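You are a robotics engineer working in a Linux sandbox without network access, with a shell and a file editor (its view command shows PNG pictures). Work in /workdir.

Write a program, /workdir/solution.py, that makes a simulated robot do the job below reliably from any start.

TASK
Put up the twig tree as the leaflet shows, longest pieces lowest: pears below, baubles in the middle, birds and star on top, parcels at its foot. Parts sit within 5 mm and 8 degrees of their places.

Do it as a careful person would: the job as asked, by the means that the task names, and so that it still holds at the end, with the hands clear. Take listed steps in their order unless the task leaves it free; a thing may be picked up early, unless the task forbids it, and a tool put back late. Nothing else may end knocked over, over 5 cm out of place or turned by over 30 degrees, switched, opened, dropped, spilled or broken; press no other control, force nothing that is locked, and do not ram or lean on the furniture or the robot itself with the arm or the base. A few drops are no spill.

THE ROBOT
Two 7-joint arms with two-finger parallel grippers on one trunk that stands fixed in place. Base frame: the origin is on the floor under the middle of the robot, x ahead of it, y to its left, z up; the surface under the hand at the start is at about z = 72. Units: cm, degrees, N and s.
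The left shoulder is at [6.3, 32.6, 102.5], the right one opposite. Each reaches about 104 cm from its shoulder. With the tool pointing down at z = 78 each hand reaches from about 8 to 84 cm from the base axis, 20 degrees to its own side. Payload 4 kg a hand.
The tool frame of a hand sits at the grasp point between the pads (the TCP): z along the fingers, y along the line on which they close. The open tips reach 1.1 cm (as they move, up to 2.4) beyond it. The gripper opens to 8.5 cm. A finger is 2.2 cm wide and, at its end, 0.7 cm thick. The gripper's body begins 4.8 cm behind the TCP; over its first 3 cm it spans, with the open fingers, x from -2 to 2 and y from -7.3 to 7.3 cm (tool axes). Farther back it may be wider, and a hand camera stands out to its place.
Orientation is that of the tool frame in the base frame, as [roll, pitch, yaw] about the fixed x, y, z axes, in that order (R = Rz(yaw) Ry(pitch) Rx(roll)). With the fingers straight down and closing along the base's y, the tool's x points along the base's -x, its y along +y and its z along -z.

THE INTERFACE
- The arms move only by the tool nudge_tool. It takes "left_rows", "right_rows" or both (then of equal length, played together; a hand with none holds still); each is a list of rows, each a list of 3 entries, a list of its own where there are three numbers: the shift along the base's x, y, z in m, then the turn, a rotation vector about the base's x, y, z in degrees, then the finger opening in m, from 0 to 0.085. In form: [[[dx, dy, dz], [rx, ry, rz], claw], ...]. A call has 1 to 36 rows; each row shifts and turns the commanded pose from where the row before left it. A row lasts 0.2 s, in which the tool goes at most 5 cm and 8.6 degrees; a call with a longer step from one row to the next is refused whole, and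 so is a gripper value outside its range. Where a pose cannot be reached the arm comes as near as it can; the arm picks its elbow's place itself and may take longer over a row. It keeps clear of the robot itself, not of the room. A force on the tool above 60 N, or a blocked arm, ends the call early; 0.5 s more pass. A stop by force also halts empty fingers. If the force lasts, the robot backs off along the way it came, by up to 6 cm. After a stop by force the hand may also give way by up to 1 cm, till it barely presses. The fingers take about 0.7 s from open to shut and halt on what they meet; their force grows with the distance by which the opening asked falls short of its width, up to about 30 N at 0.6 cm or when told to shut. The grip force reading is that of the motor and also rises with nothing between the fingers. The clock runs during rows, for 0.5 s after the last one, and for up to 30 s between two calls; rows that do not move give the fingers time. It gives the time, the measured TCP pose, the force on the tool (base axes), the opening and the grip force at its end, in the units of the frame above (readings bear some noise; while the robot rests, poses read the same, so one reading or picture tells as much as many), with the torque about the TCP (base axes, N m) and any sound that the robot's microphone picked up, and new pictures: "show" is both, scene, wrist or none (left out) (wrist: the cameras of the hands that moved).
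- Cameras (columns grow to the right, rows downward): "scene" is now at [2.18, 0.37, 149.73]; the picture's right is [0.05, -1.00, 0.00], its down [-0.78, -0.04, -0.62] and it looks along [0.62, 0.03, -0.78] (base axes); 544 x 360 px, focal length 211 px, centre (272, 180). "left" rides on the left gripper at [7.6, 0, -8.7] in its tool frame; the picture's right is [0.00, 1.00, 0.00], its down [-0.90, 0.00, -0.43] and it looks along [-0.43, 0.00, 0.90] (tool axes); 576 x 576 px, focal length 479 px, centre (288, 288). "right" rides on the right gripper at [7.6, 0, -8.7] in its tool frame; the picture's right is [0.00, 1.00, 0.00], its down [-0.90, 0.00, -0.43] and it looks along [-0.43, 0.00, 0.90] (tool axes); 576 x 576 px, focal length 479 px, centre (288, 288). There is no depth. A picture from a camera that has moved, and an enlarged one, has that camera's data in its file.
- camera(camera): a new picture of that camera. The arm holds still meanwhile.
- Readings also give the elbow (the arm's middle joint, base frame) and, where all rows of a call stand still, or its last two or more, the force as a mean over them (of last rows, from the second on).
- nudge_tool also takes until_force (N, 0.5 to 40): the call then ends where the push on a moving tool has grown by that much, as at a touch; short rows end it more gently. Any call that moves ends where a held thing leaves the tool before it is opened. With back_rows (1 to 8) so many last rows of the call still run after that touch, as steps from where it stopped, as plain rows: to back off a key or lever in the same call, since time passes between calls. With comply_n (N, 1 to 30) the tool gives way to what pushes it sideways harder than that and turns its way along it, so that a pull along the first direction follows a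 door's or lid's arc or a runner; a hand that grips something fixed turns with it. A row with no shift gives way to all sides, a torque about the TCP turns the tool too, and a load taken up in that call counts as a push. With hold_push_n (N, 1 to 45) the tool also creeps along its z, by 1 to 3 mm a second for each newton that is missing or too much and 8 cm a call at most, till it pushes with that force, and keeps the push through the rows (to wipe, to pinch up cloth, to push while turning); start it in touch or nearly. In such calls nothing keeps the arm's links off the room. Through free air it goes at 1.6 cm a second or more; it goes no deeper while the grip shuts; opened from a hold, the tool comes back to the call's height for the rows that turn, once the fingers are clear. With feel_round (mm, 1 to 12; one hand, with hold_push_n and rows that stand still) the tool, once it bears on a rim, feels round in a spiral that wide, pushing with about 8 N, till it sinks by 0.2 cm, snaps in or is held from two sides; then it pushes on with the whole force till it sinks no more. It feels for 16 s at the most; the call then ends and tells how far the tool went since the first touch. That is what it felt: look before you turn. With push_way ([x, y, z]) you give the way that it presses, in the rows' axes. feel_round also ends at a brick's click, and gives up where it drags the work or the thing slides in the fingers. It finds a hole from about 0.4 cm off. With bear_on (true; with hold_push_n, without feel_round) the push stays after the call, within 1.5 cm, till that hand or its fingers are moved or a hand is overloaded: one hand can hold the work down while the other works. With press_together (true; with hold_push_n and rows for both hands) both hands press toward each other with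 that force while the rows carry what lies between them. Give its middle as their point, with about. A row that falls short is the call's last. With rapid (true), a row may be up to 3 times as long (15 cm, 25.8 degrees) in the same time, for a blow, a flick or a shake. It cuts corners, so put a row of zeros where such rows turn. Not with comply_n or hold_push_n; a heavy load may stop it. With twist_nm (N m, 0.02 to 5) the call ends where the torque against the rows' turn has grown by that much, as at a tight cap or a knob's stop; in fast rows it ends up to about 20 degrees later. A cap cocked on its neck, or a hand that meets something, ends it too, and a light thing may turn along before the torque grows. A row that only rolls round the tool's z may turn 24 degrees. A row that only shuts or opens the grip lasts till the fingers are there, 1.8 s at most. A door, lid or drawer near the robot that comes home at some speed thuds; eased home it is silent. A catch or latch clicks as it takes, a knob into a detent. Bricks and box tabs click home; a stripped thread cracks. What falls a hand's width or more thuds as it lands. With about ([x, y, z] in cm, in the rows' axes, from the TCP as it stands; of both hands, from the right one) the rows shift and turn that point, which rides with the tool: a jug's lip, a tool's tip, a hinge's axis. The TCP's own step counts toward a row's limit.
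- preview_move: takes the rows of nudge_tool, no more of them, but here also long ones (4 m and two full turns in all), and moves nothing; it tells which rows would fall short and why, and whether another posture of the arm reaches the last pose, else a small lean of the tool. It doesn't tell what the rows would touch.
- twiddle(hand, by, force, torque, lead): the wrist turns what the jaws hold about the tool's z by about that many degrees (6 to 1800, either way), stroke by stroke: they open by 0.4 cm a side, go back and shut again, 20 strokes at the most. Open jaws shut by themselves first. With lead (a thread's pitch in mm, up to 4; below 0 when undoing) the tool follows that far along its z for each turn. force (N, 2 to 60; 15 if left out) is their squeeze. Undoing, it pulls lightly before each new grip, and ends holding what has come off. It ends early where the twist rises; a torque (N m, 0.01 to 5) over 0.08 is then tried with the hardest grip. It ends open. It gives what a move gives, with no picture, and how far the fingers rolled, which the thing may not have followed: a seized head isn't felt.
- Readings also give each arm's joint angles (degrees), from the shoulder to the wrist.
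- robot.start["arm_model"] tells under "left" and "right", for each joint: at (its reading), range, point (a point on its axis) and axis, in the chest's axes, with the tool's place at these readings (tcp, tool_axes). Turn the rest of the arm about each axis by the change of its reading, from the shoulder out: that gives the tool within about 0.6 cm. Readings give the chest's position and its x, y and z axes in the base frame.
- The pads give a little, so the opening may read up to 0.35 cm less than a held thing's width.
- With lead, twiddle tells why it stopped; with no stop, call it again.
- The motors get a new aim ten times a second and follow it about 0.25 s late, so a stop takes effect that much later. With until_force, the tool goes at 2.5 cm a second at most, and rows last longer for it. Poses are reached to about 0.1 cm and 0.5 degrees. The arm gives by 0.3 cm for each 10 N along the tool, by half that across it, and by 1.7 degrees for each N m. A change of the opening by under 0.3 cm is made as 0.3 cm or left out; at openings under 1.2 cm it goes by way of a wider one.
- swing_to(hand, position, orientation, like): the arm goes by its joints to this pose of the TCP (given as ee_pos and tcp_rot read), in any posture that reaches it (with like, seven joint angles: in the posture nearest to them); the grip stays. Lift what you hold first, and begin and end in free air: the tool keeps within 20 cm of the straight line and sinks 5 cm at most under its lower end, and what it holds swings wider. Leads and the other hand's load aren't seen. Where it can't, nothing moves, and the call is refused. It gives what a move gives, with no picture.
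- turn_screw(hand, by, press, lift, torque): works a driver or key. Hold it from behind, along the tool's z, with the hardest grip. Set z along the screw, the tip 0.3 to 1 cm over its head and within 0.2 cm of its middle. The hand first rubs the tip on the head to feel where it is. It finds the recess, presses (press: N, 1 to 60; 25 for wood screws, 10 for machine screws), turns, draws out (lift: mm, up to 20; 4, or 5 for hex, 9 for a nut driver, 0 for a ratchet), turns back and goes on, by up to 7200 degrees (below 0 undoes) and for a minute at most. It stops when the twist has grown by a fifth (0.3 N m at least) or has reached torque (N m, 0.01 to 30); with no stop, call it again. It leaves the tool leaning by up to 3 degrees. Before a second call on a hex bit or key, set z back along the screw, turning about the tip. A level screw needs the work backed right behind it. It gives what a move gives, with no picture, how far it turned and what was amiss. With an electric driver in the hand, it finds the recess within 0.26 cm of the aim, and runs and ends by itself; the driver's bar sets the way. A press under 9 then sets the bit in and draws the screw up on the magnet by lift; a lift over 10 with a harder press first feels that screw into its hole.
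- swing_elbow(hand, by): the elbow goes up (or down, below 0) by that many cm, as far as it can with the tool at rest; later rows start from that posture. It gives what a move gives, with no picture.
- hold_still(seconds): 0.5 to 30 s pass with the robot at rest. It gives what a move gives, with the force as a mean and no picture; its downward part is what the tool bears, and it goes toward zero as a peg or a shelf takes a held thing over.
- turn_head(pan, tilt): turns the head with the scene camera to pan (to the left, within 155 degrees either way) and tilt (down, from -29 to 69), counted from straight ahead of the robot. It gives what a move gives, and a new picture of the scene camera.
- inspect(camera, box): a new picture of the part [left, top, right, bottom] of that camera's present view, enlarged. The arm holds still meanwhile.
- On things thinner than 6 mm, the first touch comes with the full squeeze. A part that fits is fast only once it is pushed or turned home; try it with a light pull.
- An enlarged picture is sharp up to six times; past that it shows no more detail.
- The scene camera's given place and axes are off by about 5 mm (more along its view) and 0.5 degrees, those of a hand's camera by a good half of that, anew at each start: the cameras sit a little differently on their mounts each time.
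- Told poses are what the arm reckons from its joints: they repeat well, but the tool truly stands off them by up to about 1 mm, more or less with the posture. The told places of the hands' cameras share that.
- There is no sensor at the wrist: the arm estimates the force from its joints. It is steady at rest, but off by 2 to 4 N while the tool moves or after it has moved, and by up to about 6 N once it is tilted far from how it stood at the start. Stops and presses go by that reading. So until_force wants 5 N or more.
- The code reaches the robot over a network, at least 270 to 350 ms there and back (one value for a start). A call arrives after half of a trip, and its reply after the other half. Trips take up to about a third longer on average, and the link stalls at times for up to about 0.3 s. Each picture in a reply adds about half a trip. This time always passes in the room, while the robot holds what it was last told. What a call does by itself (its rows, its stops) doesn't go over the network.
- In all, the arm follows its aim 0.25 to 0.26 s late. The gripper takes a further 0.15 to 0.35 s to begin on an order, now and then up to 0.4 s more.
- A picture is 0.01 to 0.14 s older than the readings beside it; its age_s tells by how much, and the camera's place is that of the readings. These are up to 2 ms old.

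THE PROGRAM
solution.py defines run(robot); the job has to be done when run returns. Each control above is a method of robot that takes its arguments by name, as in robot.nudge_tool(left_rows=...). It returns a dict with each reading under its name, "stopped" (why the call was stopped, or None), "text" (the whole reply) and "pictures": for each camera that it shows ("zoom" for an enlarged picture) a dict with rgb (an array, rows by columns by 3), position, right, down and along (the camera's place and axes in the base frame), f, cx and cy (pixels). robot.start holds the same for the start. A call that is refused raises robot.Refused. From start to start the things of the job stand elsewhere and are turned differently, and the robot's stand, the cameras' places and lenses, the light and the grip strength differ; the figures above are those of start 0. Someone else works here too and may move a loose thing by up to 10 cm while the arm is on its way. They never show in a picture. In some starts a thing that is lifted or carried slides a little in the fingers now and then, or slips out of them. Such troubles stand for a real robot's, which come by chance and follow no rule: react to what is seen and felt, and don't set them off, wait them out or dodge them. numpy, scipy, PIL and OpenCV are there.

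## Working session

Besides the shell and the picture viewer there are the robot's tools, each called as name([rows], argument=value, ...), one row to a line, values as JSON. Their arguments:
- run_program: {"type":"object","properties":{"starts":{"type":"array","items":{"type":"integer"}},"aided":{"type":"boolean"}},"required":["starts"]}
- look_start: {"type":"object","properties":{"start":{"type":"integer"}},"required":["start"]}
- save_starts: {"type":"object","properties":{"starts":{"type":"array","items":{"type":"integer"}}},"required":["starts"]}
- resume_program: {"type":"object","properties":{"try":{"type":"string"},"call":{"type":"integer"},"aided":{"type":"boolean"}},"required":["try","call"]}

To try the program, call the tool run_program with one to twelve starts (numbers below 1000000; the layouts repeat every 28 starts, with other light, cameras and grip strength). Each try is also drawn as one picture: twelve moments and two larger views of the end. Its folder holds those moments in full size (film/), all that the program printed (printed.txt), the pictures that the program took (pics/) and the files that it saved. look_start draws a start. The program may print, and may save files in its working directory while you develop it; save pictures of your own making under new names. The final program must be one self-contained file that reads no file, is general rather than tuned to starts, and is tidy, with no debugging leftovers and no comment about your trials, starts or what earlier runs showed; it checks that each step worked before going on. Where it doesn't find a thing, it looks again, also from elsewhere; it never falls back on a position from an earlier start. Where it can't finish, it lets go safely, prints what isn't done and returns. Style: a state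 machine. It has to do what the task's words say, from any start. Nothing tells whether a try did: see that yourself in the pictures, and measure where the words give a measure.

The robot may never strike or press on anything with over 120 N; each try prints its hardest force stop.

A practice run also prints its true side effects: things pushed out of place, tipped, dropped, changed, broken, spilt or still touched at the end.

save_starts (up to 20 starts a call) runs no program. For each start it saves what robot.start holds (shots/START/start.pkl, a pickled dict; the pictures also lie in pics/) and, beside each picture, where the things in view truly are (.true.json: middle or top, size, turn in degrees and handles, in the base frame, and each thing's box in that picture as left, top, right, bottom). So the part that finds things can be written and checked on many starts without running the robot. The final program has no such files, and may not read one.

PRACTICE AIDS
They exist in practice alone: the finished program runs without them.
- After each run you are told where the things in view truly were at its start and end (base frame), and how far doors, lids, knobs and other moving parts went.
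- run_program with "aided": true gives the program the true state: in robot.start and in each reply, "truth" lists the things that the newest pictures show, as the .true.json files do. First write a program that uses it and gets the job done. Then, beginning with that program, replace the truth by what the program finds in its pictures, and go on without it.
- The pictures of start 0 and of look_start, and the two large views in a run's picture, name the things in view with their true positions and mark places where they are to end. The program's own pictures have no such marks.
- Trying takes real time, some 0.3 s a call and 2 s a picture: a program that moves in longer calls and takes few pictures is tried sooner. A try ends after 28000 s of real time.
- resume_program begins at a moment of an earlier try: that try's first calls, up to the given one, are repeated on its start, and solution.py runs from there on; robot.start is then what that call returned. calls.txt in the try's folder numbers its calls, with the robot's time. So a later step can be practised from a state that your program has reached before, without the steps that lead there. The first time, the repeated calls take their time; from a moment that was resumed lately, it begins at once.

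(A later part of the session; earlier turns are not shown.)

run_program(starts=[426,431,437,444,449,455,462,468,470,479,485,497])

```text
start 426: the program ran to its end; ended at 1156 s after 554 calls; force stops 0; side effects: none; picture: runs/040_start426/film.png
truly, at the start (base frame, cm): tree base middle [64.6, 3.4, 74.6], turned 114.0 degrees; tiny parcel middle [48.4, -31.3, 73.2], turned -121.0 degrees; tiny parcel middle [41.6, -33.8, 73.2], turned -24.0 degrees; tiny parcel middle [42.1, -14.5, 73.2], turned -57.0 degrees; long trunk piece middle [68.3, -15.3, 76.6], turned -98.0 degrees; long branch middle [45.2, -6.0, 73.1], turned -77.0 degrees; tree pear middle [62.1, -26.6, 73.9], turned -77.0 degrees; long branch middle [83.8, 36.4, 73.1], turned 11.0 degrees; tree pear middle [65.6, -33.2, 73.9], turned -92.0 degrees; medium trunk piece middle [53.8, -13.4, 75.9], turned -98.0 degrees; medium branch middle [70.6, 34.8, 73.3], turned -171.0 degrees; tree bauble middle [73.7, -25.0, 73.2], turned -117.0 degrees; medium branch middle [59.9, 18.4, 72.9], turned -19.0 degrees; tree bauble middle [85.6, -33.7, 73.2], turned -105.0 degrees; short trunk piece middle [61.0, -14.3, 75.2], turned -98.0 degrees; short branch middle [82.3, 24.2, 73.1], turned -25.0 degrees
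truly, at the end (base frame, cm): tree base middle [56.9, 1.9, 74.6], turned 116.0 degrees; tiny parcel middle [61.7, -1.1, 74.6], turned -155.0 degrees; tiny parcel middle [62.0, 4.3, 74.6], turned 26.0 degrees; tiny parcel middle [57.5, 7.5, 74.6], turned 25.0 degrees; long trunk piece middle [56.9, 1.9, 79.6], turned -64.0 degrees; long branch middle [54.3, 7.4, 84.8], turned 116.0 degrees; tree pear middle [61.3, -7.2, 88.6], turned -143.0 degrees; long branch middle [59.6, -3.6, 84.8], turned -64.0 degrees; tree pear middle [52.5, 11.1, 88.6], turned -25.0 degrees; medium trunk piece middle [56.9, 1.9, 85.3], turned 25.0 degrees; medium branch middle [52.3, -0.3, 89.9], turned -155.0 degrees; tree bauble middle [64.4, 5.4, 92.9], turned -124.0 degrees; medium branch middle [61.6, 4.1, 89.9], turned 25.0 degrees; tree bauble middle [49.5, -1.5, 92.9], turned 35.0 degrees; short trunk piece middle [56.9, 1.9, 89.6], turned -65.0 degrees; short branch middle [58.7, -1.9, 93.5], turned -65.0 degrees
The tree is up.

start 431: the program ran to its end; ended at 1302 s after 581 calls; force stops 0; side effects: none; picture: runs/040_start431/film.png
truly, at the start (base frame, cm): tree base middle [69.1, 9.3, 74.6], turned -6.0 degrees; tiny parcel middle [40.1, -9.7, 73.2], turned 102.0 degrees; tiny parcel middle [40.6, -18.3, 73.2], turned 70.0 degrees; tiny parcel middle [52.2, -20.7, 73.2], turned -53.0 degrees; long trunk piece middle [72.3, -8.5, 76.6], turned -101.0 degrees; long branch middle [65.0, 42.6, 73.1], turned 83.0 degrees; tree pear middle [69.4, -22.0, 73.9], turned -44.0 degrees; long branch middle [54.6, 39.8, 73.1], turned 173.0 degrees; tree pear middle [75.3, -32.9, 73.9], turned -67.0 degrees; medium trunk piece middle [49.1, -6.8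, 75.3], turned -78.0 degrees; medium branch middle [72.4, 37.1, 73.2], turned 148.0 degrees; tree bauble middle [81.1, -20.7, 73.2], turned 80.0 degrees; medium branch middle [50.6, 16.6, 72.9], turned -133.0 degrees; tree bauble middle [88.1, -24.5, 73.2], turned -109.0 degrees; short trunk piece middle [65.1, -7.2, 75.2], turned -101.0 degrees; short branch middle [46.7, 11.4, 73.1], turned -170.0 degrees
truly, at the end (base frame, cm): tree base middle [50.2, 9.3, 74.6], turned -3.0 degrees; tiny parcel middle [45.2, 6.5, 74.6], turned -93.0 degrees; tiny parcel middle [50.0, 3.7, 74.6], turned 87.0 degrees; tiny parcel middle [54.8, 6.0, 74.6], turned 177.0 degrees; long trunk piece middle [50.2, 9.2, 79.6], turned 177.0 degrees; long branch middle [44.1, 9.6, 84.8], turned 177.0 degrees; tree pear middle [40.1, 9.8, 88.6], turned -176.0 degrees; long branch middle [56.3, 9.0, 84.8], turned -3.0 degrees; tree pear middle [60.3, 8.8, 88.6], turned 92.0 degrees; medium trunk piece middle [50.2, 9.2, 85.3], turned -93.0 degrees; medium branch middle [50.5, 14.4, 89.9], turned 87.0 degrees; tree bauble middle [49.8, 1.1, 92.9], turned 41.0 degrees; medium branch middle [49.9, 4.1, 89.9], turned -93.0 degrees; tree bauble middle [50.7, 17.4, 92.9], turned -108.0 degrees; short trunk piece middle [50.2, 9.2, 89.6], turned -3.0 degrees; short branch middle [54.4, 9.0, 93.5], turned -3.0 degrees
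The tree is up.

start 437: the program ran to its end; ended at 1287 s after 584 calls; force stops 0; side effects: none; picture: runs/040_start437/film.png
truly, at the start (base frame, cm): tree base middle [56.7, 7.5, 74.6], turned 62.0 degrees; tiny parcel middle [38.8, -18.6, 73.2], turned 166.0 degrees; tiny parcel middle [50.6, -28.5, 73.2], turned 73.0 degrees; tiny parcel middle [33.1, -6.3, 73.2], turned -85.0 degrees; long trunk piece middle [66.9, -10.5, 76.6], turned -90.0 degrees; long branch middle [40.5, 34.3, 73.1], turned -134.0 degrees; tree pear middle [68.4, -17.6, 73.9], turned 39.0 degrees; long branch middle [58.1, 26.5, 75.0], turned 87.0 degrees; tree pear middle [80.8, -24.0, 73.9], turned 68.0 degrees; medium trunk piece middle [52.2, -10.5, 75.9], turned -90.0 degrees; medium branch middle [77.4, 33.3, 73.3], turned 136.0 degrees; tree bauble middle [66.3, -23.7, 73.2], turned -87.0 degrees; medium branch middle [70.8, 44.1, 72.9], turned 29.0 degrees; tree bauble middle [74.2, -22.9, 73.2], turned -125.0 degrees; short trunk piece middle [59.5, -10.5, 75.2], turned -90.0 degrees; short branch middle [53.2, 24.8, 75.7], turned -90.0 degrees
truly, at the end (base frame, cm): tree base middle [53.2, 6.0, 74.6], turned 64.0 degrees; tiny parcel middle [53.8, 0.5, 74.6], turned 155.0 degrees; tiny parcel middle [58.2, 3.6, 74.6], turned 65.0 degrees; tiny parcel middle [57.9, 9.1, 74.6], turned -25.0 degrees; long trunk piece middle [53.2, 6.0, 79.6], turned -116.0 degrees; long branch middle [55.9, 11.5, 84.8], turned 64.0 degrees; tree pear middle [48.8, -3.0, 88.6], turned -26.0 degrees; long branch middle [50.5, 0.5, 84.8], turned -116.0 degrees; tree pear middle [57.6, 15.2, 88.6], turned 43.0 degrees; medium trunk piece middle [53.2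, 6.0, 85.3], turned -25.0 degrees; medium branch middle [48.5, 8.2, 89.9], turned 155.0 degrees; tree bauble middle [60.6, 2.5, 92.9], turned 71.0 degrees; medium branch middle [57.8, 3.8, 89.9], turned -25.0 degrees; tree bauble middle [45.8, 9.5, 92.9], turned -6.0 degrees; short trunk piece middle [53.2, 6.0, 89.6], turned -115.0 degrees; short branch middle [55.0, 9.8, 93.5], turned 65.0 degrees
The tree is up.

start 444: the program ran to its end; ended at 1168 s after 535 calls; force stops 0; side effects: none; picture: runs/040_start444/film.png
truly, at the start (base frame, cm): tree base middle [51.8, -0.2, 74.6], turned 175.0 degrees; tiny parcel middle [48.4, -38.2, 73.2], turned 38.0 degrees; tiny parcel middle [37.5, -29.0, 73.2], turned -115.0 degrees; tiny parcel middle [43.3, -24.4, 73.2], turned 118.0 degrees; long trunk piece middle [66.9, -15.5, 76.6], turned -90.0 degrees; long branch middle [67.9, 1.3, 73.1], turned 153.0 degrees; tree pear middle [67.3, -22.9, 73.9], turned -47.0 degrees; long branch middle [33.5, 11.8, 73.1], turned -25.0 degrees; tree pear middle [65.0, -42.5, 73.9], turned 83.0 degrees; medium trunk piece middle [52.2, -15.5, 75.9], turned -90.0 degrees; medium branch middle [44.4, 23.3, 73.3], turned 40.0 degrees; tree bauble middle [63.3, -30.3, 73.2], turned -72.0 degrees; medium branch middle [76.5, 30.6, 72.9], turned 129.0 degrees; tree bauble middle [75.2, -39.2, 73.2], turned 23.0 degrees; short trunk piece middle [72.9, -7.7, 74.6], turned 143.0 degrees; short branch middle [53.2, 34.5, 73.1], turned -103.0 degrees
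truly, at the end (base frame, cm): tree base middle [51.8, -0.2, 74.6], turned 175.0 degrees; tiny parcel middle [56.8, 2.3, 74.6], turned -95.0 degrees; tiny parcel middle [52.3, 5.4, 74.6], turned -95.0 degrees; tiny parcel middle [47.3, 3.3, 74.6], turned 85.0 degrees; long trunk piece middle [51.8, -0.2, 79.6], turned 175.0 degrees; long branch middle [57.9, -0.7, 84.8], turned -5.0 degrees; tree pear middle [41.7, 0.8, 88.6], turned 69.0 degrees; long branch middle [45.7, 0.4, 84.8], turned 175.0 degrees; tree pear middle [61.8, -1.1, 88.6], turned -2.0 degrees; medium trunk piece middle [51.8, -0.2, 85.3], turned -96.0 degrees; medium branch middle [51.3, -5.3, 89.9], turned -96.0 degrees; tree bauble middle [52.6, 8.0, 92.9], turned 71.0 degrees; medium branch middle [52.3, 5.0, 89.9], turned 84.0 degrees; tree bauble middle [50.9, -8.3, 92.9], turned 55.0 degrees; short trunk piece middle [51.8, -0.1, 89.6], turned 174.0 degrees; short branch middle [47.6, 0.3, 93.5], turned 174.0 degrees
The tree is up.

start 449: the program ran to its end; ended at 1360 s after 584 calls; force stops 0; side effects: none; picture: runs/040_start449/film.png
truly, at the start (base frame, cm): tree base middle [43.1, 7.2, 74.6], turned 158.0 degrees; tiny parcel middle [52.2, -31.7, 73.2], turned -6.0 degrees; tiny parcel middle [48.1, -41.6, 73.2], turned -179.0 degrees; tiny parcel middle [53.3, -23.0, 73.2], turned -100.0 degrees; long trunk piece middle [65.6, -15.6, 76.0], turned 177.0 degrees; long branch middle [36.1, 32.7, 73.1], turned -69.0 degrees; tree pear middle [61.4, -22.8, 73.9], turned -84.0 degrees; long branch middle [40.8, 23.6, 73.1], turned 167.0 degrees; tree pear middle [65.4, -30.8, 73.9], turned -170.0 degrees; medium trunk piece middle [42.4, -10.4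, 75.3], turned 51.0 degrees; medium branch middle [71.2, 23.9, 75.7], turned -90.0 degrees; tree bauble middle [67.3, -24.4, 73.2], turned -73.0 degrees; medium branch middle [73.0, -1.2, 72.9], turned -134.0 degrees; tree bauble middle [73.1, -16.5, 73.2], turned -90.0 degrees; short trunk piece middle [60.1, -10.2, 75.2], turned -89.0 degrees; short branch middle [62.5, 21.8, 73.1], turned 68.0 degrees
truly, at the end (base frame, cm): tree base middle [43.1, 7.2, 74.6], turned 158.0 degrees; tiny parcel middle [48.6, 8.2, 74.6], turned 157.0 degrees; tiny parcel middle [45.2, 12.5, 74.6], turned -112.0 degrees; tiny parcel middle [39.7, 11.8, 74.6], turned 68.0 degrees; long trunk piece middle [43.1, 7.2, 79.6], turned -22.0 degrees; long branch middle [37.4, 9.5, 84.8], turned 158.0 degrees; tree pear middle [52.5, 3.5, 88.6], turned 95.0 degrees; long branch middle [48.7, 5.0, 84.8], turned -22.0 degrees; tree pear middle [33.7, 11.0, 88.6], turned -150.0 degrees; medium trunk piece middle [43.1, 7.3, 85.3], turned 68.0 degrees; medium branch middle [45.0, 12.0, 89.9], turned 68.0 degrees; tree bauble middle [46.1, 14.9, 92.9], turned 90.0 degrees; medium branch middle [41.2, 2.5, 89.9], turned -112.0 degrees; tree bauble middle [40.1, -0.4, 92.9], turned -34.0 degrees; short trunk piece middle [43.1, 7.3, 89.6], turned 158.0 degrees; short branch middle [39.2, 8.8, 93.5], turned 158.0 degrees
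The tree is up.

start 455: the program ran to its end; ended at 1342 s after 597 calls; force stops 0; side effects: none; picture: runs/040_start455/film.png
truly, at the start (base frame, cm): tree base middle [70.9, -6.0, 74.6], turned -87.0 degrees; tiny parcel middle [62.6, -32.7, 73.2], turned -58.0 degrees; tiny parcel middle [51.9, -39.8, 73.2], turned -80.0 degrees; tiny parcel middle [50.8, -27.9, 73.2], turned 16.0 degrees; long trunk piece middle [76.9, -20.5, 76.6], turned -90.0 degrees; long branch middle [49.9, 10.1, 73.1], turned -48.0 degrees; tree pear middle [77.6, -29.4, 73.9], turned 8.0 degrees; long branch middle [53.3, -4.2, 73.1], turned 171.0 degrees; tree pear middle [76.2, -34.5, 73.9], turned 26.0 degrees; medium trunk piece middle [51.4, -12.2, 75.3], turned -96.0 degrees; medium branch middle [100.5, 24.7, 73.3], turned -74.0 degrees; tree bauble middle [87.8, -29.6, 73.2], turned 4.0 degrees; medium branch middle [71.7, 30.6, 72.9], turned -8.0 degrees; tree bauble middle [90.9, -40.5, 73.2], turned 162.0 degrees; short trunk piece middle [69.5, -20.5, 75.2], turned -90.0 degrees; short branch middle [69.6, 5.9, 73.1], turned -11.0 degrees
truly, at the end (base frame, cm): tree base middle [53.8, -6.1, 74.6], turned -90.0 degrees; tiny parcel middle [50.7, -1.4, 74.6], turned 90.0 degrees; tiny parcel middle [48.1, -6.1, 74.6], turned -179.0 degrees; tiny parcel middle [50.8, -11.0, 74.6], turned -89.0 degrees; long trunk piece middle [53.8, -6.1, 79.6], turned -89.0 degrees; long branch middle [53.7, 0.0, 84.8], turned 91.0 degrees; tree pear middle [53.7, 3.9, 88.6], turned 30.0 degrees; long branch middle [53.8, -12.2, 84.8], turned -89.0 degrees; tree pear middle [53.9, -16.2, 88.6], turned 31.0 degrees; medium trunk piece middle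 [53.8, -6.1, 85.3], turned 1.0 degrees; medium branch middle [48.6, -6.2, 89.9], turned -179.0 degrees; tree bauble middle [45.6, -6.2, 92.9], turned 98.0 degrees; medium branch middle [58.9, -6.1, 89.9], turned 1.0 degrees; tree bauble middle [62.0, -6.0, 92.9], turned -103.0 degrees; short trunk piece middle [53.8, -6.1, 89.6], turned 91.0 degrees; short branch middle [53.9, -10.3, 93.5], turned -89.0 degrees
The tree is up.

start 462: the program ran to its end; ended at 1210 s after 543 calls; force stops 0; side effects: none; picture: runs/040_start462/film.png
truly, at the start (base frame, cm): tree base middle [72.3, 6.1, 74.6], turned -6.0 degrees; tiny parcel middle [59.2, -34.2, 73.2], turned 101.0 degrees; tiny parcel middle [45.1, -19.8, 73.2], turned 48.0 degrees; tiny parcel middle [64.3, -25.4, 73.2], turned -99.0 degrees; long trunk piece middle [71.6, -10.8, 76.6], turned -92.0 degrees; long branch middle [46.9, 21.9, 73.1], turned -18.0 degrees; tree pear middle [83.1, -20.0, 73.9], turned -61.0 degrees; long branch middle [57.4, 21.3, 73.1], turned 106.0 degrees; tree pear middle [71.6, -33.5, 73.9], turned 86.0 degrees; medium trunk piece middle [45.3, -10.4, 75.3], turned 180.0 degrees; medium branch middle [88.8, 41.5, 73.3], turned -10.0 degrees; tree bauble middle [72.8, -25.4, 73.2], turned -72.0 degrees; medium branch middle [75.8, 26.7, 74.7], turned 92.0 degrees; tree bauble middle [86.9, -31.9, 73.2], turned 133.0 degrees; short trunk piece middle [64.2, -10.6, 75.2], turned -92.0 degrees; short branch middle [64.2, 46.0, 73.1], turned 124.0 degrees
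truly, at the end (base frame, cm): tree base middle [55.5, 4.1, 74.6], turned -3.0 degrees; tiny parcel middle [50.5, 1.4, 74.6], turned -93.0 degrees; tiny parcel middle [55.2, -1.5, 74.6], turned 87.0 degrees; tiny parcel middle [60.1, 0.9, 74.6], turned -93.0 degrees; long trunk piece middle [55.5, 4.2, 79.6], turned 177.0 degrees; long branch middle [49.4, 4.4, 84.8], turned 177.0 degrees; tree pear middle [65.6, 3.7, 88.6], turned -29.0 degrees; long branch middle [61.6, 3.9, 84.8], turned -3.0 degrees; tree pear middle [45.4, 4.6, 88.6], turned 141.0 degrees; medium trunk piece middle [55.5, 4.2, 85.3], turned -92.0 degrees; medium branch middle [55.3, -1.0, 89.9], turned -92.0 degrees; tree bauble middle [55.2, -4.0, 92.9], turned -8.0 degrees; medium branch middle [55.7, 9.3, 89.9], turned 88.0 degrees; tree bauble middle [55.8, 12.3, 92.9], turned 108.0 degrees; short trunk piece middle [55.5, 4.1, 89.6], turned 178.0 degrees; short branch middle [51.3, 4.3, 93.5], turned 178.0 degrees
The tree is up.

start 468: the program ran to its end; ended at 1198 s after 548 calls; force stops 0; side effects: none; picture: runs/040_start468/film.png
truly, at the start (base frame, cm): tree base middle [67.2, -5.0, 74.6], turned -90.0 degrees; tiny parcel middle [50.2, -34.7, 73.2], turned 145.0 degrees; tiny parcel middle [67.0, -34.4, 73.2], turned 76.0 degrees; tiny parcel middle [46.8, -19.4, 73.2], turned 74.0 degrees; long trunk piece middle [71.9, -20.5, 76.6], turned -90.0 degrees; long branch middle [66.8, 11.7, 73.4], turned 117.0 degrees; tree pear middle [72.6, -29.9, 73.9], turned -84.0 degrees; long branch middle [80.2, 27.1, 73.1], turned 2.0 degrees; tree pear middle [73.7, -36.4, 73.9], turned -107.0 degrees; medium trunk piece middle [42.0, -12.1, 75.3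], turned -91.0 degrees; medium branch middle [79.4, 7.7, 72.9], turned 70.0 degrees; tree bauble middle [80.3, -30.6, 73.2], turned -72.0 degrees; medium branch middle [54.4, -1.8, 73.3], turned -138.0 degrees; tree bauble middle [64.0, -46.2, 73.2], turned -54.0 degrees; short trunk piece middle [64.5, -20.5, 75.2], turned -90.0 degrees; short branch middle [54.1, 18.0, 74.0], turned -17.0 degrees
truly, at the end (base frame, cm): tree base middle [57.7, -1.2, 74.6], turned -91.0 degrees; tiny parcel middle [54.8, 3.6, 74.6], turned 88.0 degrees; tiny parcel middle [52.1, -1.1, 74.6], turned -1.0 degrees; tiny parcel middle [54.6, -5.9, 74.6], turned 179.0 degrees; long trunk piece middle [57.7, -1.2, 79.6], turned 89.0 degrees; long branch middle [57.8, 4.9, 84.8], turned 89.0 degrees; tree pear middle [57.9, 8.9, 88.6], turned -90.0 degrees; long branch middle [57.6, -7.3, 84.8], turned -91.0 degrees; tree pear middle [57.6, -11.3, 88.6], turned 69.0 degrees; medium trunk piece middle [57.7, -1.2, 85.3], turned -1.0 degrees; medium branch middle [62.9, -1.3, 89.9], turned -1.0 degrees; tree bauble middle [49.6, -1.0, 92.9], turned 48.0 degrees; medium branch middle [52.6, -1.1, 89.9], turned 179.0 degrees; tree bauble middle [65.9, -1.3, 92.9], turned 149.0 degrees; short trunk piece middle [57.7, -1.2, 89.6], turned -91.0 degrees; short branch middle [57.8, 3.0, 93.5], turned 89.0 degrees
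The tree is up.

start 470: the program ran to its end; ended at 1337 s after 585 calls; force stops 0; side effects: none; picture: runs/040_start470/film.png
truly, at the start (base frame, cm): tree base middle [61.1, 15.0, 74.6], turned 0.0 degrees; tiny parcel middle [40.9, -10.6, 73.2], turned -168.0 degrees; tiny parcel middle [45.3, -18.2, 73.2], turned 156.0 degrees; tiny parcel middle [64.4, -17.8, 73.2], turned -175.0 degrees; long trunk piece middle [65.7, -2.0, 76.6], turned -91.0 degrees; long branch middle [55.8, 47.0, 73.1], turned 145.0 degrees; tree pear middle [53.0, -9.1, 73.9], turned 19.0 degrees; long branch middle [43.2, 19.5, 73.1], turned -114.0 degrees; tree pear middle [66.8, -28.1, 73.9], turned -39.0 degrees; medium trunk piece middle [39.2, -2.1, 75.3], turned -81.0 degrees; medium branch middle [76.1, 47.4, 72.9], turned 3.0 degrees; tree bauble middle [68.5, -13.1, 73.2], turned -60.0 degrees; medium branch middle [70.2, 32.1, 74.9], turned 114.0 degrees; tree bauble middle [81.6, -15.2, 73.2], turned -110.0 degrees; short trunk piece middle [58.3, -1.9, 75.2], turned -91.0 degrees; short branch middle [44.1, 7.5, 73.1], turned -97.0 degrees
truly, at the end (base frame, cm): tree base middle [45.2, 13.1, 74.6], turned 0.0 degrees; tiny parcel middle [40.5, 10.1, 74.6], turned 90.0 degrees; tiny parcel middle [45.3, 7.5, 74.6], turned -90.0 degrees; tiny parcel middle [50.0, 10.0, 74.6], turned 180.0 degrees; long trunk piece middle [45.2, 13.1, 79.6], turned 0.0 degrees; long branch middle [51.3, 13.1, 84.8], turned 0.0 degrees; tree pear middle [35.1, 13.1, 88.6], turned -54.0 degrees; long branch middle [39.1, 13.1, 84.8], turned 180.0 degrees; tree pear middle [55.3, 13.1, 88.6], turned -32.0 degrees; medium trunk piece middle [45.2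, 13.1, 85.3], turned -90.0 degrees; medium branch middle [45.2, 7.9, 89.9], turned -90.0 degrees; tree bauble middle [45.2, 4.9, 92.9], turned -168.0 degrees; medium branch middle [45.2, 18.2, 89.9], turned 90.0 degrees; tree bauble middle [45.2, 21.3, 92.9], turned -45.0 degrees; short trunk piece middle [45.2, 13.1, 89.6], turned 0.0 degrees; short branch middle [41.0, 13.1, 93.5], turned 180.0 degrees
The tree is up.

start 479: the program ran to its end; ended at 2121 s after 974 calls; force stops 0; side effects: none; picture: runs/040_start479/film.png
truly, at the start (base frame, cm): tree base middle [47.3, -8.0, 74.6], turned -3.0 degrees; tiny parcel middle [43.7, -24.0, 73.2], turned 123.0 degrees; tiny parcel middle [68.4, -53.2, 73.2], turned -160.0 degrees; tiny parcel middle [54.7, -34.9, 73.2], turned 168.0 degrees; long trunk piece middle [71.9, -25.5, 76.6], turned -90.0 degrees; long branch middle [54.6, 5.3, 73.1], turned -15.0 degrees; tree pear middle [69.3, -36.5, 73.9], turned -101.0 degrees; long branch middle [55.6, 26.3, 73.1], turned 94.0 degrees; tree pear middle [70.3, -45.0, 73.9], turned 135.0 degrees; medium trunk piece middle [51.2, -26.6, 75.3], turned -91.0 degrees; medium branch middle [77.1, 5.1, 72.9], turned 57.0 degrees; tree bauble middle [80.0, -31.5, 73.2], turned -86.0 degrees; medium branch middle [57.5, -14.4, 73.3], turned 83.0 degrees; tree bauble middle [85.8, -40.7, 73.2], turned -58.0 degrees; short trunk piece middle [72.8, -15.1, 74.6], turned -20.0 degrees; short branch middle [43.6, 2.6, 73.1], turned -70.0 degrees
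truly, at the end (base frame, cm): tree base middle [47.3, -8.0, 74.6], turned -3.0 degrees; tiny parcel middle [42.3, -10.7, 74.6], turned -93.0 degrees; tiny parcel middle [47.0, -13.6, 74.6], turned -3.0 degrees; tiny parcel middle [51.9, -11.2, 74.6], turned -2.0 degrees; long trunk piece middle [47.3, -8.0, 79.6], turned 177.0 degrees; long branch middle [41.2, -7.7, 84.8], turned 177.0 degrees; tree pear middle [57.4, -8.6, 88.6], turned 115.0 degrees; long branch middle [53.4, -8.4, 84.8], turned -3.0 degrees; tree pear middle [37.2, -7.4, 88.6], turned -76.0 degrees; medium trunk piece middle [47.3, -8.0, 85.3], turned -93.0 degrees; medium branch middle [47.6, -2.9, 89.9], turned 87.0 degrees; tree bauble middle [47.7, 0.1, 92.9], turned -152.0 degrees; medium branch middle [47.0, -13.2, 89.9], turned -93.0 degrees; tree bauble middle [46.8, -16.2, 92.9], turned -30.0 degrees; short trunk piece middle [47.3, -8.0, 89.6], turned -3.0 degrees; short branch middle [43.1, -7.8, 93.5], turned 177.0 degrees
The tree is up.

start 485: the program ran to its end; ended at 1283 s after 571 calls; force stops 0; side effects: none; picture: runs/040_start485/film.png
truly, at the start (base frame, cm): tree base middle [60.4, 1.9, 74.6], turned -98.0 degrees; tiny parcel middle [41.0, -17.7, 73.2], turned -60.0 degrees; tiny parcel middle [42.5, -31.9, 73.2], turned -57.0 degrees; tiny parcel middle [42.1, -22.6, 73.2], turned 90.0 degrees; long trunk piece middle [67.3, -13.4, 76.6], turned -89.0 degrees; long branch middle [53.6, 16.3, 73.1], turned 6.0 degrees; tree pear middle [53.3, -28.5, 73.9], turned -149.0 degrees; long branch middle [42.9, 7.6, 73.1], turned -162.0 degrees; tree pear middle [65.2, -30.2, 73.9], turned -45.0 degrees; medium trunk piece middle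 [40.8, -2.2, 75.3], turned -88.0 degrees; medium branch middle [37.1, 16.1, 72.9], turned -134.0 degrees; tree bauble middle [73.5, -23.2, 73.2], turned -67.0 degrees; medium branch middle [68.2, 26.4, 75.0], turned -79.0 degrees; tree bauble middle [84.7, -33.6, 73.2], turned 139.0 degrees; short trunk piece middle [59.9, -13.5, 75.2], turned -89.0 degrees; short branch middle [75.7, 0.3, 73.1], turned -19.0 degrees
truly, at the end (base frame, cm): tree base middle [60.4, 1.9, 74.6], turned -98.0 degrees; tiny parcel middle [58.1, 7.0, 74.6], turned -8.0 degrees; tiny parcel middle [54.9, 2.6, 74.6], turned 172.0 degrees; tiny parcel middle [56.9, -2.5, 74.6], turned 82.0 degrees; long trunk piece middle [60.4, 1.8, 79.6], turned 82.0 degrees; long branch middle [59.6, -4.2, 84.8], turned -98.0 degrees; tree pear middle [61.8, 11.8, 88.6], turned -139.0 degrees; long branch middle [61.3, 7.9, 84.8], turned 82.0 degrees; tree pear middle [59.1, -8.1, 88.6], turned -71.0 degrees; medium trunk piece middle [60.4, 1.8, 85.3], turned 173.0 degrees; medium branch middle [65.5, 1.2, 89.9], turned -7.0 degrees; tree bauble middle [52.3, 2.9, 92.9], turned 75.0 degrees; medium branch middle [55.3, 2.5, 89.9], turned 173.0 degrees; tree bauble middle [68.5, 0.8, 92.9], turned 155.0 degrees; short trunk piece middle [60.4, 1.8, 89.6], turned -98.0 degrees; short branch middle [61.0, 6.0, 93.5], turned 82.0 degrees
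The tree is up.

start 497: the program ran to its end; ended at 1204 s after 553 calls; force stops 0; side effects: none; picture: runs/040_start497/film.png
truly, at the start (base frame, cm): tree base middle [60.1, -7.1, 74.6], turned -90.0 degrees; tiny parcel middle [38.6, -25.0, 73.2], turned -104.0 degrees; tiny parcel middle [46.2, -40.5, 73.2], turned -79.0 degrees; tiny parcel middle [53.9, -28.8, 73.2], turned 36.0 degrees; long trunk piece middle [64.4, -21.9, 76.6], turned -89.0 degrees; long branch middle [56.9, 7.5, 73.1], turned 5.0 degrees; tree pear middle [68.1, -29.5, 73.9], turned 148.0 degrees; long branch middle [41.9, 19.7, 73.1], turned 105.0 degrees; tree pear middle [62.1, -42.9, 73.9], turned -71.0 degrees; medium trunk piece middle [49.7, -22.1, 75.9], turned -89.0 degrees; medium branch middle [71.2, 3.1, 73.3], turned -162.0 degrees; tree bauble middle [74.4, -28.7, 73.2], turned -73.0 degrees; medium branch middle [55.4, 33.0, 72.9], turned 125.0 degrees; tree bauble middle [76.8, -35.6, 73.2], turned -103.0 degrees; short trunk piece middle [57.0, -22.0, 75.2], turned -89.0 degrees; short branch middle [48.2, -0.5, 73.1], turned -12.0 degrees
truly, at the end (base frame, cm): tree base middle [56.3, -3.5, 74.6], turned -90.0 degrees; tiny parcel middle [53.4, 1.2, 74.6], turned -90.0 degrees; tiny parcel middle [50.7, -3.5, 74.6], turned -179.0 degrees; tiny parcel middle [53.3, -8.4, 74.6], turned 0.0 degrees; long trunk piece middle [56.3, -3.5, 79.6], turned -90.0 degrees; long branch middle [56.3, -9.6, 84.8], turned -90.0 degrees; tree pear middle [56.4, 6.6, 88.6], turned -25.0 degrees; long branch middle [56.4, 2.6, 84.8], turned 90.0 degrees; tree pear middle [56.3, -13.7, 88.6], turned -157.0 degrees; medium trunk piece middle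 [56.3, -3.5, 85.3], turned -180.0 degrees; medium branch middle [51.2, -3.6, 89.9], turned -180.0 degrees; tree bauble middle [48.1, -3.6, 92.9], turned 14.0 degrees; medium branch middle [61.5, -3.5, 89.9], turned 0.0 degrees; tree bauble middle [64.5, -3.5, 92.9], turned 52.0 degrees; short trunk piece middle [56.3, -3.5, 89.6], turned -90.0 degrees; short branch middle [56.4, 0.7, 93.5], turned 90.0 degrees
The tree is up.
```

```bash
cd /workdir; ls runs | grep '^040'; for d in runs/040_start*; do echo $d $(wc -l < $d/calls.txt) $(ls $d/pics/*.png | wc -l) "$(cat $d/printed.txt | tr '\n' '|' | cut -c1-300)"; done; wc -l solution.py; ls runs/040_start479; head -20 runs/040_start479/calls.txt
```

```text
040_start426
040_start431
040_start437
040_start444
040_start449
040_start455
040_start462
040_start468
040_start470
040_start479
040_start485
040_start497
runs/040_start426 554 222 The tree is up.|
runs/040_start431 581 228 The tree is up.|
runs/040_start437 584 229 The tree is up.|
runs/040_start444 535 220 The tree is up.|
runs/040_start449 584 226 The tree is up.|
runs/040_start455 597 226 The tree is up.|
runs/040_start462 543 220 The tree is up.|
runs/040_start468 548 216 The tree is up.|
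runs/040_start470 585 220 The tree is up.|
runs/040_start479 974 407 The tree is up.|
runs/040_start485 571 233 The tree is up.|
runs/040_start497 553 216 The tree is up.|
2804 solution.py
calls.txt
film
film.png
pics
printed.txt
solution.py
1 5.2 s swing_to
2 20.9 s swing_to
3 22.7 s nudge_tool
4 23.0 s camera
5 25.1 s nudge_tool
6 26.7 s nudge_tool
7 27.0 s camera
8 29.1 s nudge_tool
9 30.9 s swing_elbow
10 38.6 s nudge_tool
11 41.2 s swing_elbow
12 42.5 s nudge_tool
13 42.8 s camera
14 44.8 s nudge_tool
15 45.1 s camera
16 47.3 s nudge_tool
17 47.6 s camera
18 49.3 s nudge_tool
19 49.6 s camera
20 51.6 s nudge_tool
```

```bash
cd /workdir; sed -n 1,400p solution.py
```

```text
"""Puts up the twig tree.

The hands' cameras survey the table, and shape models of the kit are fitted to their pictures. Each part is then
picked up, handed over or laid anew if need be, lined up over its place while the other hand watches, pushed home
and checked. `Job`, at the end of this file, is the state machine that runs it all.
"""

import collections
import enum
import functools
import heapq
import itertools
import math
from typing import NamedTuple

import cv2
import numpy as np
from scipy import ndimage
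from scipy.spatial import ConvexHull
from scipy.spatial.distance import cdist
from scipy.spatial.transform import Rotation

cv2.setNumThreads(1)


class Trouble(Exception):
    """A step did not work out."""


# ---------------------------------------------------------------------------
# Geometry. Lengths are in cm, angles in degrees; a pose is a 4 x 4 matrix.
# ---------------------------------------------------------------------------

EX, EY, EZ = np.eye(3)


def unit(v):
    v = np.asarray(v, float)
    return v / np.maximum(np.linalg.norm(v, axis=-1, keepdims=True), 1e-12)


def turn(rotvec):
    """Rotation matrix of a rotation vector in degrees."""
    return cv2.Rodrigues(np.radians(np.asarray(rotvec, float)))[0]


def turn_vector(rot):
    return Rotation.from_matrix(rot).as_rotvec(degrees=True)


def angle(a, b):
    """Angle between two directions."""
    return float(np.degrees(np.arccos(np.clip(unit(a) @ unit(b), -1, 1))))


def swing_between(a, b):
    """The rotation vector of the least turn that takes direction a to direction b."""
    return unit(np.cross(a, b) + 1e-9 * np.cross(a, (0.6, 0.8, 0))) * angle(a, b)


def pose(at=(0, 0, 0), rot=None):
    t = np.eye(4)
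    t[:3, 3] = at
    if rot is not None:
        t[:3, :3] = rot
    return t


def yawed(yaw, at=(0, 0, 0)):
    return pose(at, turn(EZ * yaw))


def inv(t):
    return pose(-t[:3, :3].T @ t[:3, 3], t[:3, :3].T)


def apply(t, points):
    return np.asarray(points, float) @ t[:3, :3].T + t[:3, 3]


def shifted(t, by):
    return pose(t[:3, 3] + by, t[:3, :3])


def backed(tools, by):
    """These poses, drawn back along their z axes."""
    return tools @ pose((0, 0, -by))


def frame(z, y):
    """Rotation with this z axis and a y axis as near to y as can be."""
    z = unit(z)
    x = unit(np.cross(y, z))
    return np.column_stack([x, np.cross(z, x), z])


def gap(a, b):
    """Distance and angle between two poses."""
    cos = (np.trace(a[:3, :3].T @ b[:3, :3]) - 1) / 2
    return float(np.linalg.norm(a[:3, 3] - b[:3, 3])), float(np.degrees(np.arccos(np.clip(cos, -1, 1))))


def yaw_of(t):
    return float(np.degrees(np.arctan2(t[1, 0], t[0, 0])))


def levelled(t, pivot=(0, 0, 0)):
    """The pose, set upright about one of its points."""
    return pose(apply(t, pivot), turn(swing_between(t[:3, 2], EZ)) @ t[:3, :3]) @ pose(-np.array(pivot, float))


def wrap(degrees):
    return (degrees + 180.0) % 360.0 - 180.0


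def bearing(azimuth, elevation=0.0):
    a, e = np.radians([azimuth, elevation])
    return np.array([np.cos(a) * np.cos(e), np.sin(a) * np.cos(e), np.sin(e)])


def directions(count):
    """Unit vectors spread evenly over the sphere."""
    k = np.arange(count) + 0.5
    z = 1 - 2 * k / count
    a = k * np.pi * (3 - np.sqrt(5))
    return np.column_stack([np.sqrt(1 - z * z) * np.cos(a), np.sqrt(1 - z * z) * np.sin(a), z])


def farthest(points, count):
    """So many of the points, spread as widely as can be."""
    spans, chosen = np.full(len(points), np.inf), [0]
    while len(chosen) < min(count, len(points)):
        spans = np.minimum(spans, np.linalg.norm(points - points[chosen[-1]], axis=1))
        chosen.append(spans.argmax())
    return points[chosen]


def ring(radius, z, count=24, x=0.0):
    a = np.arange(count) * 2 * np.pi / count
    return np.column_stack([x + radius * np.cos(a), radius * np.sin(a), np.full(count, z)])


def square(half, z, x=0.0, y=0.0):
    return np.array([[x - half, y - half, z], [x + half, y - half, z],
                     [x + half, y + half, z], [x - half, y + half, z]])


def box(low, high, rounding=0.0):
    low, high = np.add(low, rounding), np.subtract(high, rounding)
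    corners = np.array(list(itertools.product(*zip(low, high))))
    if not rounding:
        return corners
    signs = np.array(list(itertools.product((-1, 1), repeat=3)))
    octant = unit([p for p in itertools.product((0, 1), repeat=3) if any(p)])
    return (corners[:, None] + rounding * signs[:, None] * octant).reshape(-1, 3)


def ball(centre, radius, count=80):
    return np.add(centre, radius * directions(count))


def rod(a, b, radius_a, radius_b, count=12):
    rot = frame(np.subtract(b, a), (0.0, 1.0, 0.001))
    return np.vstack([a + ring(radius_a, 0, count) @ rot.T, b + ring(radius_b, 0, count) @ rot.T])


def lathe(profile, count=24, x=0.0):
    """Points of a body turned about z from (radius, z) pairs."""
    return np.vstack([ring(r, z, count, x) for r, z in profile])


def rim(loop, normal=EZ):
    """The sides of a closed loop, as marks on a face with this normal."""
    return [(a, b, normal) for a, b in zip(loop, np.roll(loop, -1, axis=0))]


class Shape:
    """A rigid thing: convex solids, each (points, paint), and marks, each (end, end, face normal).

    The `blind` solids cover what is behind them but show no edges; the `frail` ones give way to a touch.
    A `vague` shape keeps most of its outline when it is turned a little.
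    """

    def __init__(self, solids, marks=(), blind=(), frail=(), vague=False):
        self.solids = [np.asarray(points, float) for points, _ in solids]
        self.paints = np.array([paint for _, paint in solids])
        self.marks = np.array(marks, float).reshape(-1, 3, 3)
        self.blind, self.vague = set(blind), vague
        self.firm = [k for k in range(len(solids)) if k not in frail]
        self.points = np.vstack(self.solids)
        self.firm_points = np.vstack([self.solids[k] for k in self.firm])
        self.centre = (self.points.min(0) + self.points.max(0)) / 2
        self.half = np.ptp(self.points, axis=0) / 2
        self.radius = np.linalg.norm(self.points - self.centre, axis=1).max()
        planes = [self._planes(points) for points in self.solids]
        self.first_plane = np.cumsum([0] + [len(p) for p in planes])[:-1]
        self.planes = np.vstack(planes).astype(np.float32)
        self._skins = {}

    @staticmethod
    def _planes(points):
        planes = np.unique(ConvexHull(points).equations.round(3), axis=0)
        if len(planes) > 48:
            normals = np.vstack([directions(42), np.eye(3), -np.eye(3)])
            planes = np.column_stack([normals, -(points @ normals.T).max(0)])
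        return planes

    def heights(self, points):
        """How far each point lies outside the firm solids, at least (below 0: inside)."""
        over = self.planes[:, :3] @ np.asarray(points, np.float32).T + self.planes[:, 3:]
        ends = np.r_[self.first_plane, len(over)]
        return np.min([over[ends[k]:ends[k + 1]].max(0) for k in self.firm], axis=0)

    def crossings(self, eye, points):
        """Where the sight lines (0 at the eye, 1 at the points) enter each solid; inf where they miss it."""
        height = self.planes[:, :3] @ eye.astype(np.float32) + self.planes[:, 3]
        rate = (points - eye).astype(np.float32) @ self.planes[:, :3].T
        rate[np.abs(rate) < 1e-9] = 1e-9
        t = -height / rate
        enter = np.maximum.reduceat(np.where(rate < 0, t, np.float32(0)), self.first_plane, axis=1)
        leave = np.minimum.reduceat(np.where(rate > 0, t, np.float32(1e9)), self.first_plane, axis=1)
        return np.where((0 < enter) & (enter < leave), enter, np.inf)

    def skin(self, spacing):
        """Points spread over the outer surface, about this far apart."""
        if spacing not in self._skins:
            cloud = []
            for points in (self.solids[k] for k in self.firm):
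                for a, b, c in points[ConvexHull(points).simplices]:
                    sides = np.linalg.norm([b - c, c - a, a - b], axis=1)
                    a, b, c = np.array([a, b, c])[np.argsort(sides)]
                    along = np.linspace(0, 1, int(sides.max() / spacing * 2) + 2)[:, None, None]
                    across = np.linspace(0, 1, int(sides.min() / spacing * 2) + 2)[None, :, None]
                    cloud.append((a + along * (b - a + across * (c - b))).reshape(-1, 3))
            cloud = np.vstack(cloud)
            cloud = cloud[np.unique(np.floor(cloud / spacing).astype(int), axis=0, return_index=True)[1]]
            self._skins[spacing] = cloud[self.heights(cloud) > -0.05]
        return self._skins[spacing]


# ---------------------------------------------------------------------------
# The shapes of the kit and of the gripper. A part's origin is the face it is seated on, z is up.
# ---------------------------------------------------------------------------

TABLE, RACK_TOP = 72.0, 74.2
PLAIN, BARK, GOLD, WHITE, RED, BLUE, PURPLE, GREEN, WOOD, BLACK, STEEL, UNSEEN = range(12)
RECESSES = [(-4.8, -3.0), (0.0, -5.6), (4.8, -3.0)]


def peg(half, length):
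    """A square peg with a chamfered end: its solid and its marks."""
    corners = square(half, 0.25 - length)
    solid = np.vstack([square(half, 0), corners, square(half - 0.11, -length)])
    return (solid, STEEL), [(c * [1, 1, 0], c, unit(c * [1, 1, 0])) for c in corners]


def base_shape():
    solids = [(lathe([(8.2, 0), (8.2, 1.4)], 48), PLAIN), (lathe([(8.1, 1.4), (8.1, 2.0)], 48), GREEN),
              (lathe([(2.1, 2.0), (2.4, 3.8)], 32), WHITE), (lathe([(2.6, 3.8), (2.6, 5.2)], 32), WHITE)]
    marks = rim(ring(8.1, 2.0, 48)) + rim(ring(2.6, 5.2, 32)) + rim(square(0.52, 5.2))
    for x, y in RECESSES:
        solids.append((box((x - 1.2, y - 1.2, 1.4), (x + 1.2, y + 1.2, 1.9)), BLACK))
        marks += rim(square(1.27, 2.0, x, y))
    return Shape(solids, marks, blind=(4, 5, 6))


def rack_shape(half_length, half_width):
    top = np.array([[-1, -1, 1], [1, -1, 1], [1, 1, 1], [-1, 1, 1]]) * [half_length, half_width, RACK_TOP - TABLE]
    return Shape([(np.vstack([top, top * [1, 1, 0]]), WOOD)], rim(top))


def leaflet_shape():
    """The leaflet on its stand, its printed side toward -x, with the green plates of its lowest pictures."""
    face = np.array([[0, -21, 0.2], [0, 21, 0.2], [9, 21, 26.5], [9, -21, 26.5]])
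    lean = turn(EY * 18.9)
    patches = (-15, 4.9, 1.9, 2.0), (-5, 2.4, 1.6, 0.5), (5, 2.0, 1.1, 0.4), (15, 2.0, 1.1, 0.4)
    plates = [(box((0, y - wide, up - high), (0.1, y + wide, up + high)) @ lean.T, GREEN)
              for y, up, wide, high in patches]
    stand = np.vstack([face, face * [-1, 1, 1] + 18.2 * EX])
    return Shape([(stand, PLAIN)] + plates, rim(face, -lean @ EX), blind=range(1, 5))


def trunk_shape(height):
    end = np.array([2.0 * EX + 0.96 * bearing(a) for a in range(-90, 91, 30)])
    top = np.vstack([end, -end]) + height * EZ
    foot, creases = peg(0.5, 1.6)
    solids = [(np.vstack([top, top - 1.8 * EZ]), BARK), (lathe([(0.92, 0), (0.92, height - 1.8)], 12), BARK), foot]
    sockets = rim(square(0.52, height)) + rim(square(0.32, height, 2.0)) + rim(square(0.32, height, -2.0))
    return Shape(solids, rim(top) + sockets + creases)


def twig_bends(length):
    return np.array([[0, 0, 0.8], [0.39 * length, 0, 1.0], [0.8 * length, 0, 1.72], [length, 0, 2.7]])


def branch_shape(length):
    bends = twig_bends(length)
    foot, creases = peg(0.3, 1.8)
    solids = [(box((-0.7, -0.65, 0), (0.7, 0.65, 1.5), 0.2), BARK), foot,
              (lathe([(0.41, 2.6), (0.71, 3.3)], 16, length), GOLD),
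              (lathe([(0.25, 3.3), (0.25, 4.15), (0.09, 4.4)], 10, length), GOLD)]
    solids += [(rod(a, b, 0.35, 0.35, 10), BARK) for a, b in zip(bends, bends[1:])]
    for fork, berry in ((bends[1], bends[1] + [1.3, 1.4, 0.5]), (bends[2], bends[2] + [1.27, -1.4, 0.5])):
        solids += [(rod(fork, berry, 0.16, 0.16, 6), BARK), (ball(berry, 0.26, 24), WHITE)]
    return Shape(solids, rim(ring(0.71, 3.3, 16, length)) + creases, frail=range(7, 11))


def star_shape():
    foot, creases = peg(0.5, 1.6)
    solids = [foot, (lathe([(0.9, 0), (0.63, 0.5)], 16), GOLD),
              (lathe([(0.63, 0.5), (0.59, 2), (0.32, 4.2)], 16), GOLD)]
    for ray in range(0, 360, 72):
        corners = [(0, 0, 0.6), (ray - 36, 1.0, 0.5), (ray + 36, 1.0, 0.5), (ray, 2.2, 0.15)]
        solids.append(([5.2 * EZ + r * turn(EY * a) @ EZ + s * t * EY for a, r, t in corners for s in (-1, 1)], GOLD))
    return Shape(solids, creases)


def hollow_foot(radius):
    return rim(ring(radius, 0), -EZ) + rim(ring(0.5, 0), -EZ) + rim(ring(0.3, 0.25, 12), -EZ)


def pear_shape():
    return Shape([(lathe([(0.8, 0), (1.24, 0.4), (1.39, 1.0), (1.24, 1.6), (0.69, 2.5)]), GOLD),
                  (lathe([(0.69, 2.5), (0.55, 3.0), (0.3, 3.3)], 16), GOLD),
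                  (lathe([(0.1, 3.3), (0.1, 3.8)], 6), BARK)], hollow_foot(0.8))


def bauble_shape():
    profile = [1.29 * bearing(0, latitude)[::2] + (0, 1.05) for latitude in np.linspace(-54.5, 88, 11)]
    return Shape([(lathe(profile), BLUE)], hollow_foot(0.76))


def bird_shape():
    tail = [(x, s * half, z + t) for x, z, half in ((-0.8, 1.45, 0.45), (-2.0, 2.25, 0.45))
            for s in (-1, 1) for t in (-0.15, 0.15)]
    return Shape([(lathe([(0.77, 0), (1.03, 0.45), (1.06, 0.9), (1.03, 1.3), (0.86, 1.7), (0.42, 2.07)]), RED),
                  (ball((0.71, 0, 2.2), 0.6), RED), (tail, RED),
                  (rod(np.array([1.2, 0, 2.2]), np.array([1.78, 0, 2.2]), 0.2, 0.02, 6), GOLD)],
                 hollow_foot(0.77), vague=True)


def parcel_shape(paint):
    bow = [(ball(corner, 0.29, 20), GOLD) for corner in square(0.29, 2.4)]
    marks = rim(square(1.18, 2.4))
    for rot in (turn(EZ * a) for a in range(0, 360, 90)):
        for y in (-0.224, 0.224):
            marks += [(rot @ (0.6, y, 2.4), rot @ (1.2, y, 2.4), EZ),
                      (rot @ (1.2, y, 0), rot @ (1.2, y, 2.4), rot @ EX)]
    return Shape([(box((-1.2, -1.2, 0), (1.2, 1.2, 2.4), 0.04), paint)] + bow, marks)


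def finger_tip(width):
    """How far the finger tips reach beyond the TCP at this opening."""
    return np.sqrt(5.66 ** 2 - (width / 2 - 0.6) ** 2) - 3.16


def finger_pair(width, corners):
    """Both fingers' copies of a solid, from (half breadth, out from the pad's face, back from the tip)."""
    return [([(e * x, s * (width / 2 + y), finger_tip(width) - z) for x, y, z in corners for e in (-1, 1)], BLACK)
            for s in (-1, 1)]


def pads(width):
    edge = [(1.1, 3.75), (1.1, 0.5), (1.03, 0.25), (0.85, 0.07), (0.6, 0)]
    return finger_pair(width, [(x, y, z) for x, z in edge for y in (0, 0.66)])


def finger_shape(reading):
    """The empty fingers as their own camera sees them, at this reading of their opening."""
    width = reading + 0.03
    backing = [(0.69, y, z) for y, z in ((0.5, 3.75), (1.35, 3.75), (1.35, 1.13), (1.15, 0.64), (0.5, 0.64))]
    knuckle = [(1.9, y, z) for y in (-0.1, 3.2) for z in (3.3, 6.0)]
    return Shape(pads(width) + finger_pair(width, backing) + finger_pair(width, knuckle), blind=(4, 5))


@functools.cache
def gripper_shape(width):
    """The whole hand, a little ample behind the fingers."""
    backing = [(0.75, 0.6, 0.6), (0.75, 1.25, 0.6), (0.75, 1.45, 1.1), (1.45, 0.1, 3.75), (1.45, 3.3, 4.4),
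               (1.45, 0.1, 5.0)]
    inward, outward, back = 0.6 - width / 2, 6.6 - 0.42 * width, finger_tip(width) + 9.3
    links = [(2.1, 0, 3.6), (2.1, 3.4, 4.4), (2.1, inward, back), (2.1, outward, back), (2.1, outward, back - 3.3)]
    palm = [(x, s * y, z) for x in (-2.1, 2.1) for s in (-1, 1) for y, z in ((2.3, -4.6), (4.4, -8), (4.4, -10.2))]
    body = [palm, lathe([(4.2, -9.9), (4.2, -20)], 10), box((3, -1.7, -13), (10.3, 1.7, -8.72)),
            box((3, -5, -16.6), (8, 5, -13.2)), box((-5.6, -1.7, -12.3), (-2.5, 1.7, -7.6))]
    return Shape(pads(width) + finger_pair(width, backing) + finger_pair(width, links) + [(b, BLACK) for b in body])


def gripper(width):
    return gripper_shape(round(float(np.clip(width, 0, 8.5)), 1))


# ---------------------------------------------------------------------------
# The kinds of things, how each may be held, and the steps of the leaflet.
# ---------------------------------------------------------------------------

class Hold(NamedTuple):
    """The tool's pose in a thing's frame, the `spot` of the thing that lies between the pads, its width there,
    and the opening with which the fingers come and go. By a `firm` hold a part can be seated.
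    A `flush` one is on flat faces, which the pads square up."""
```

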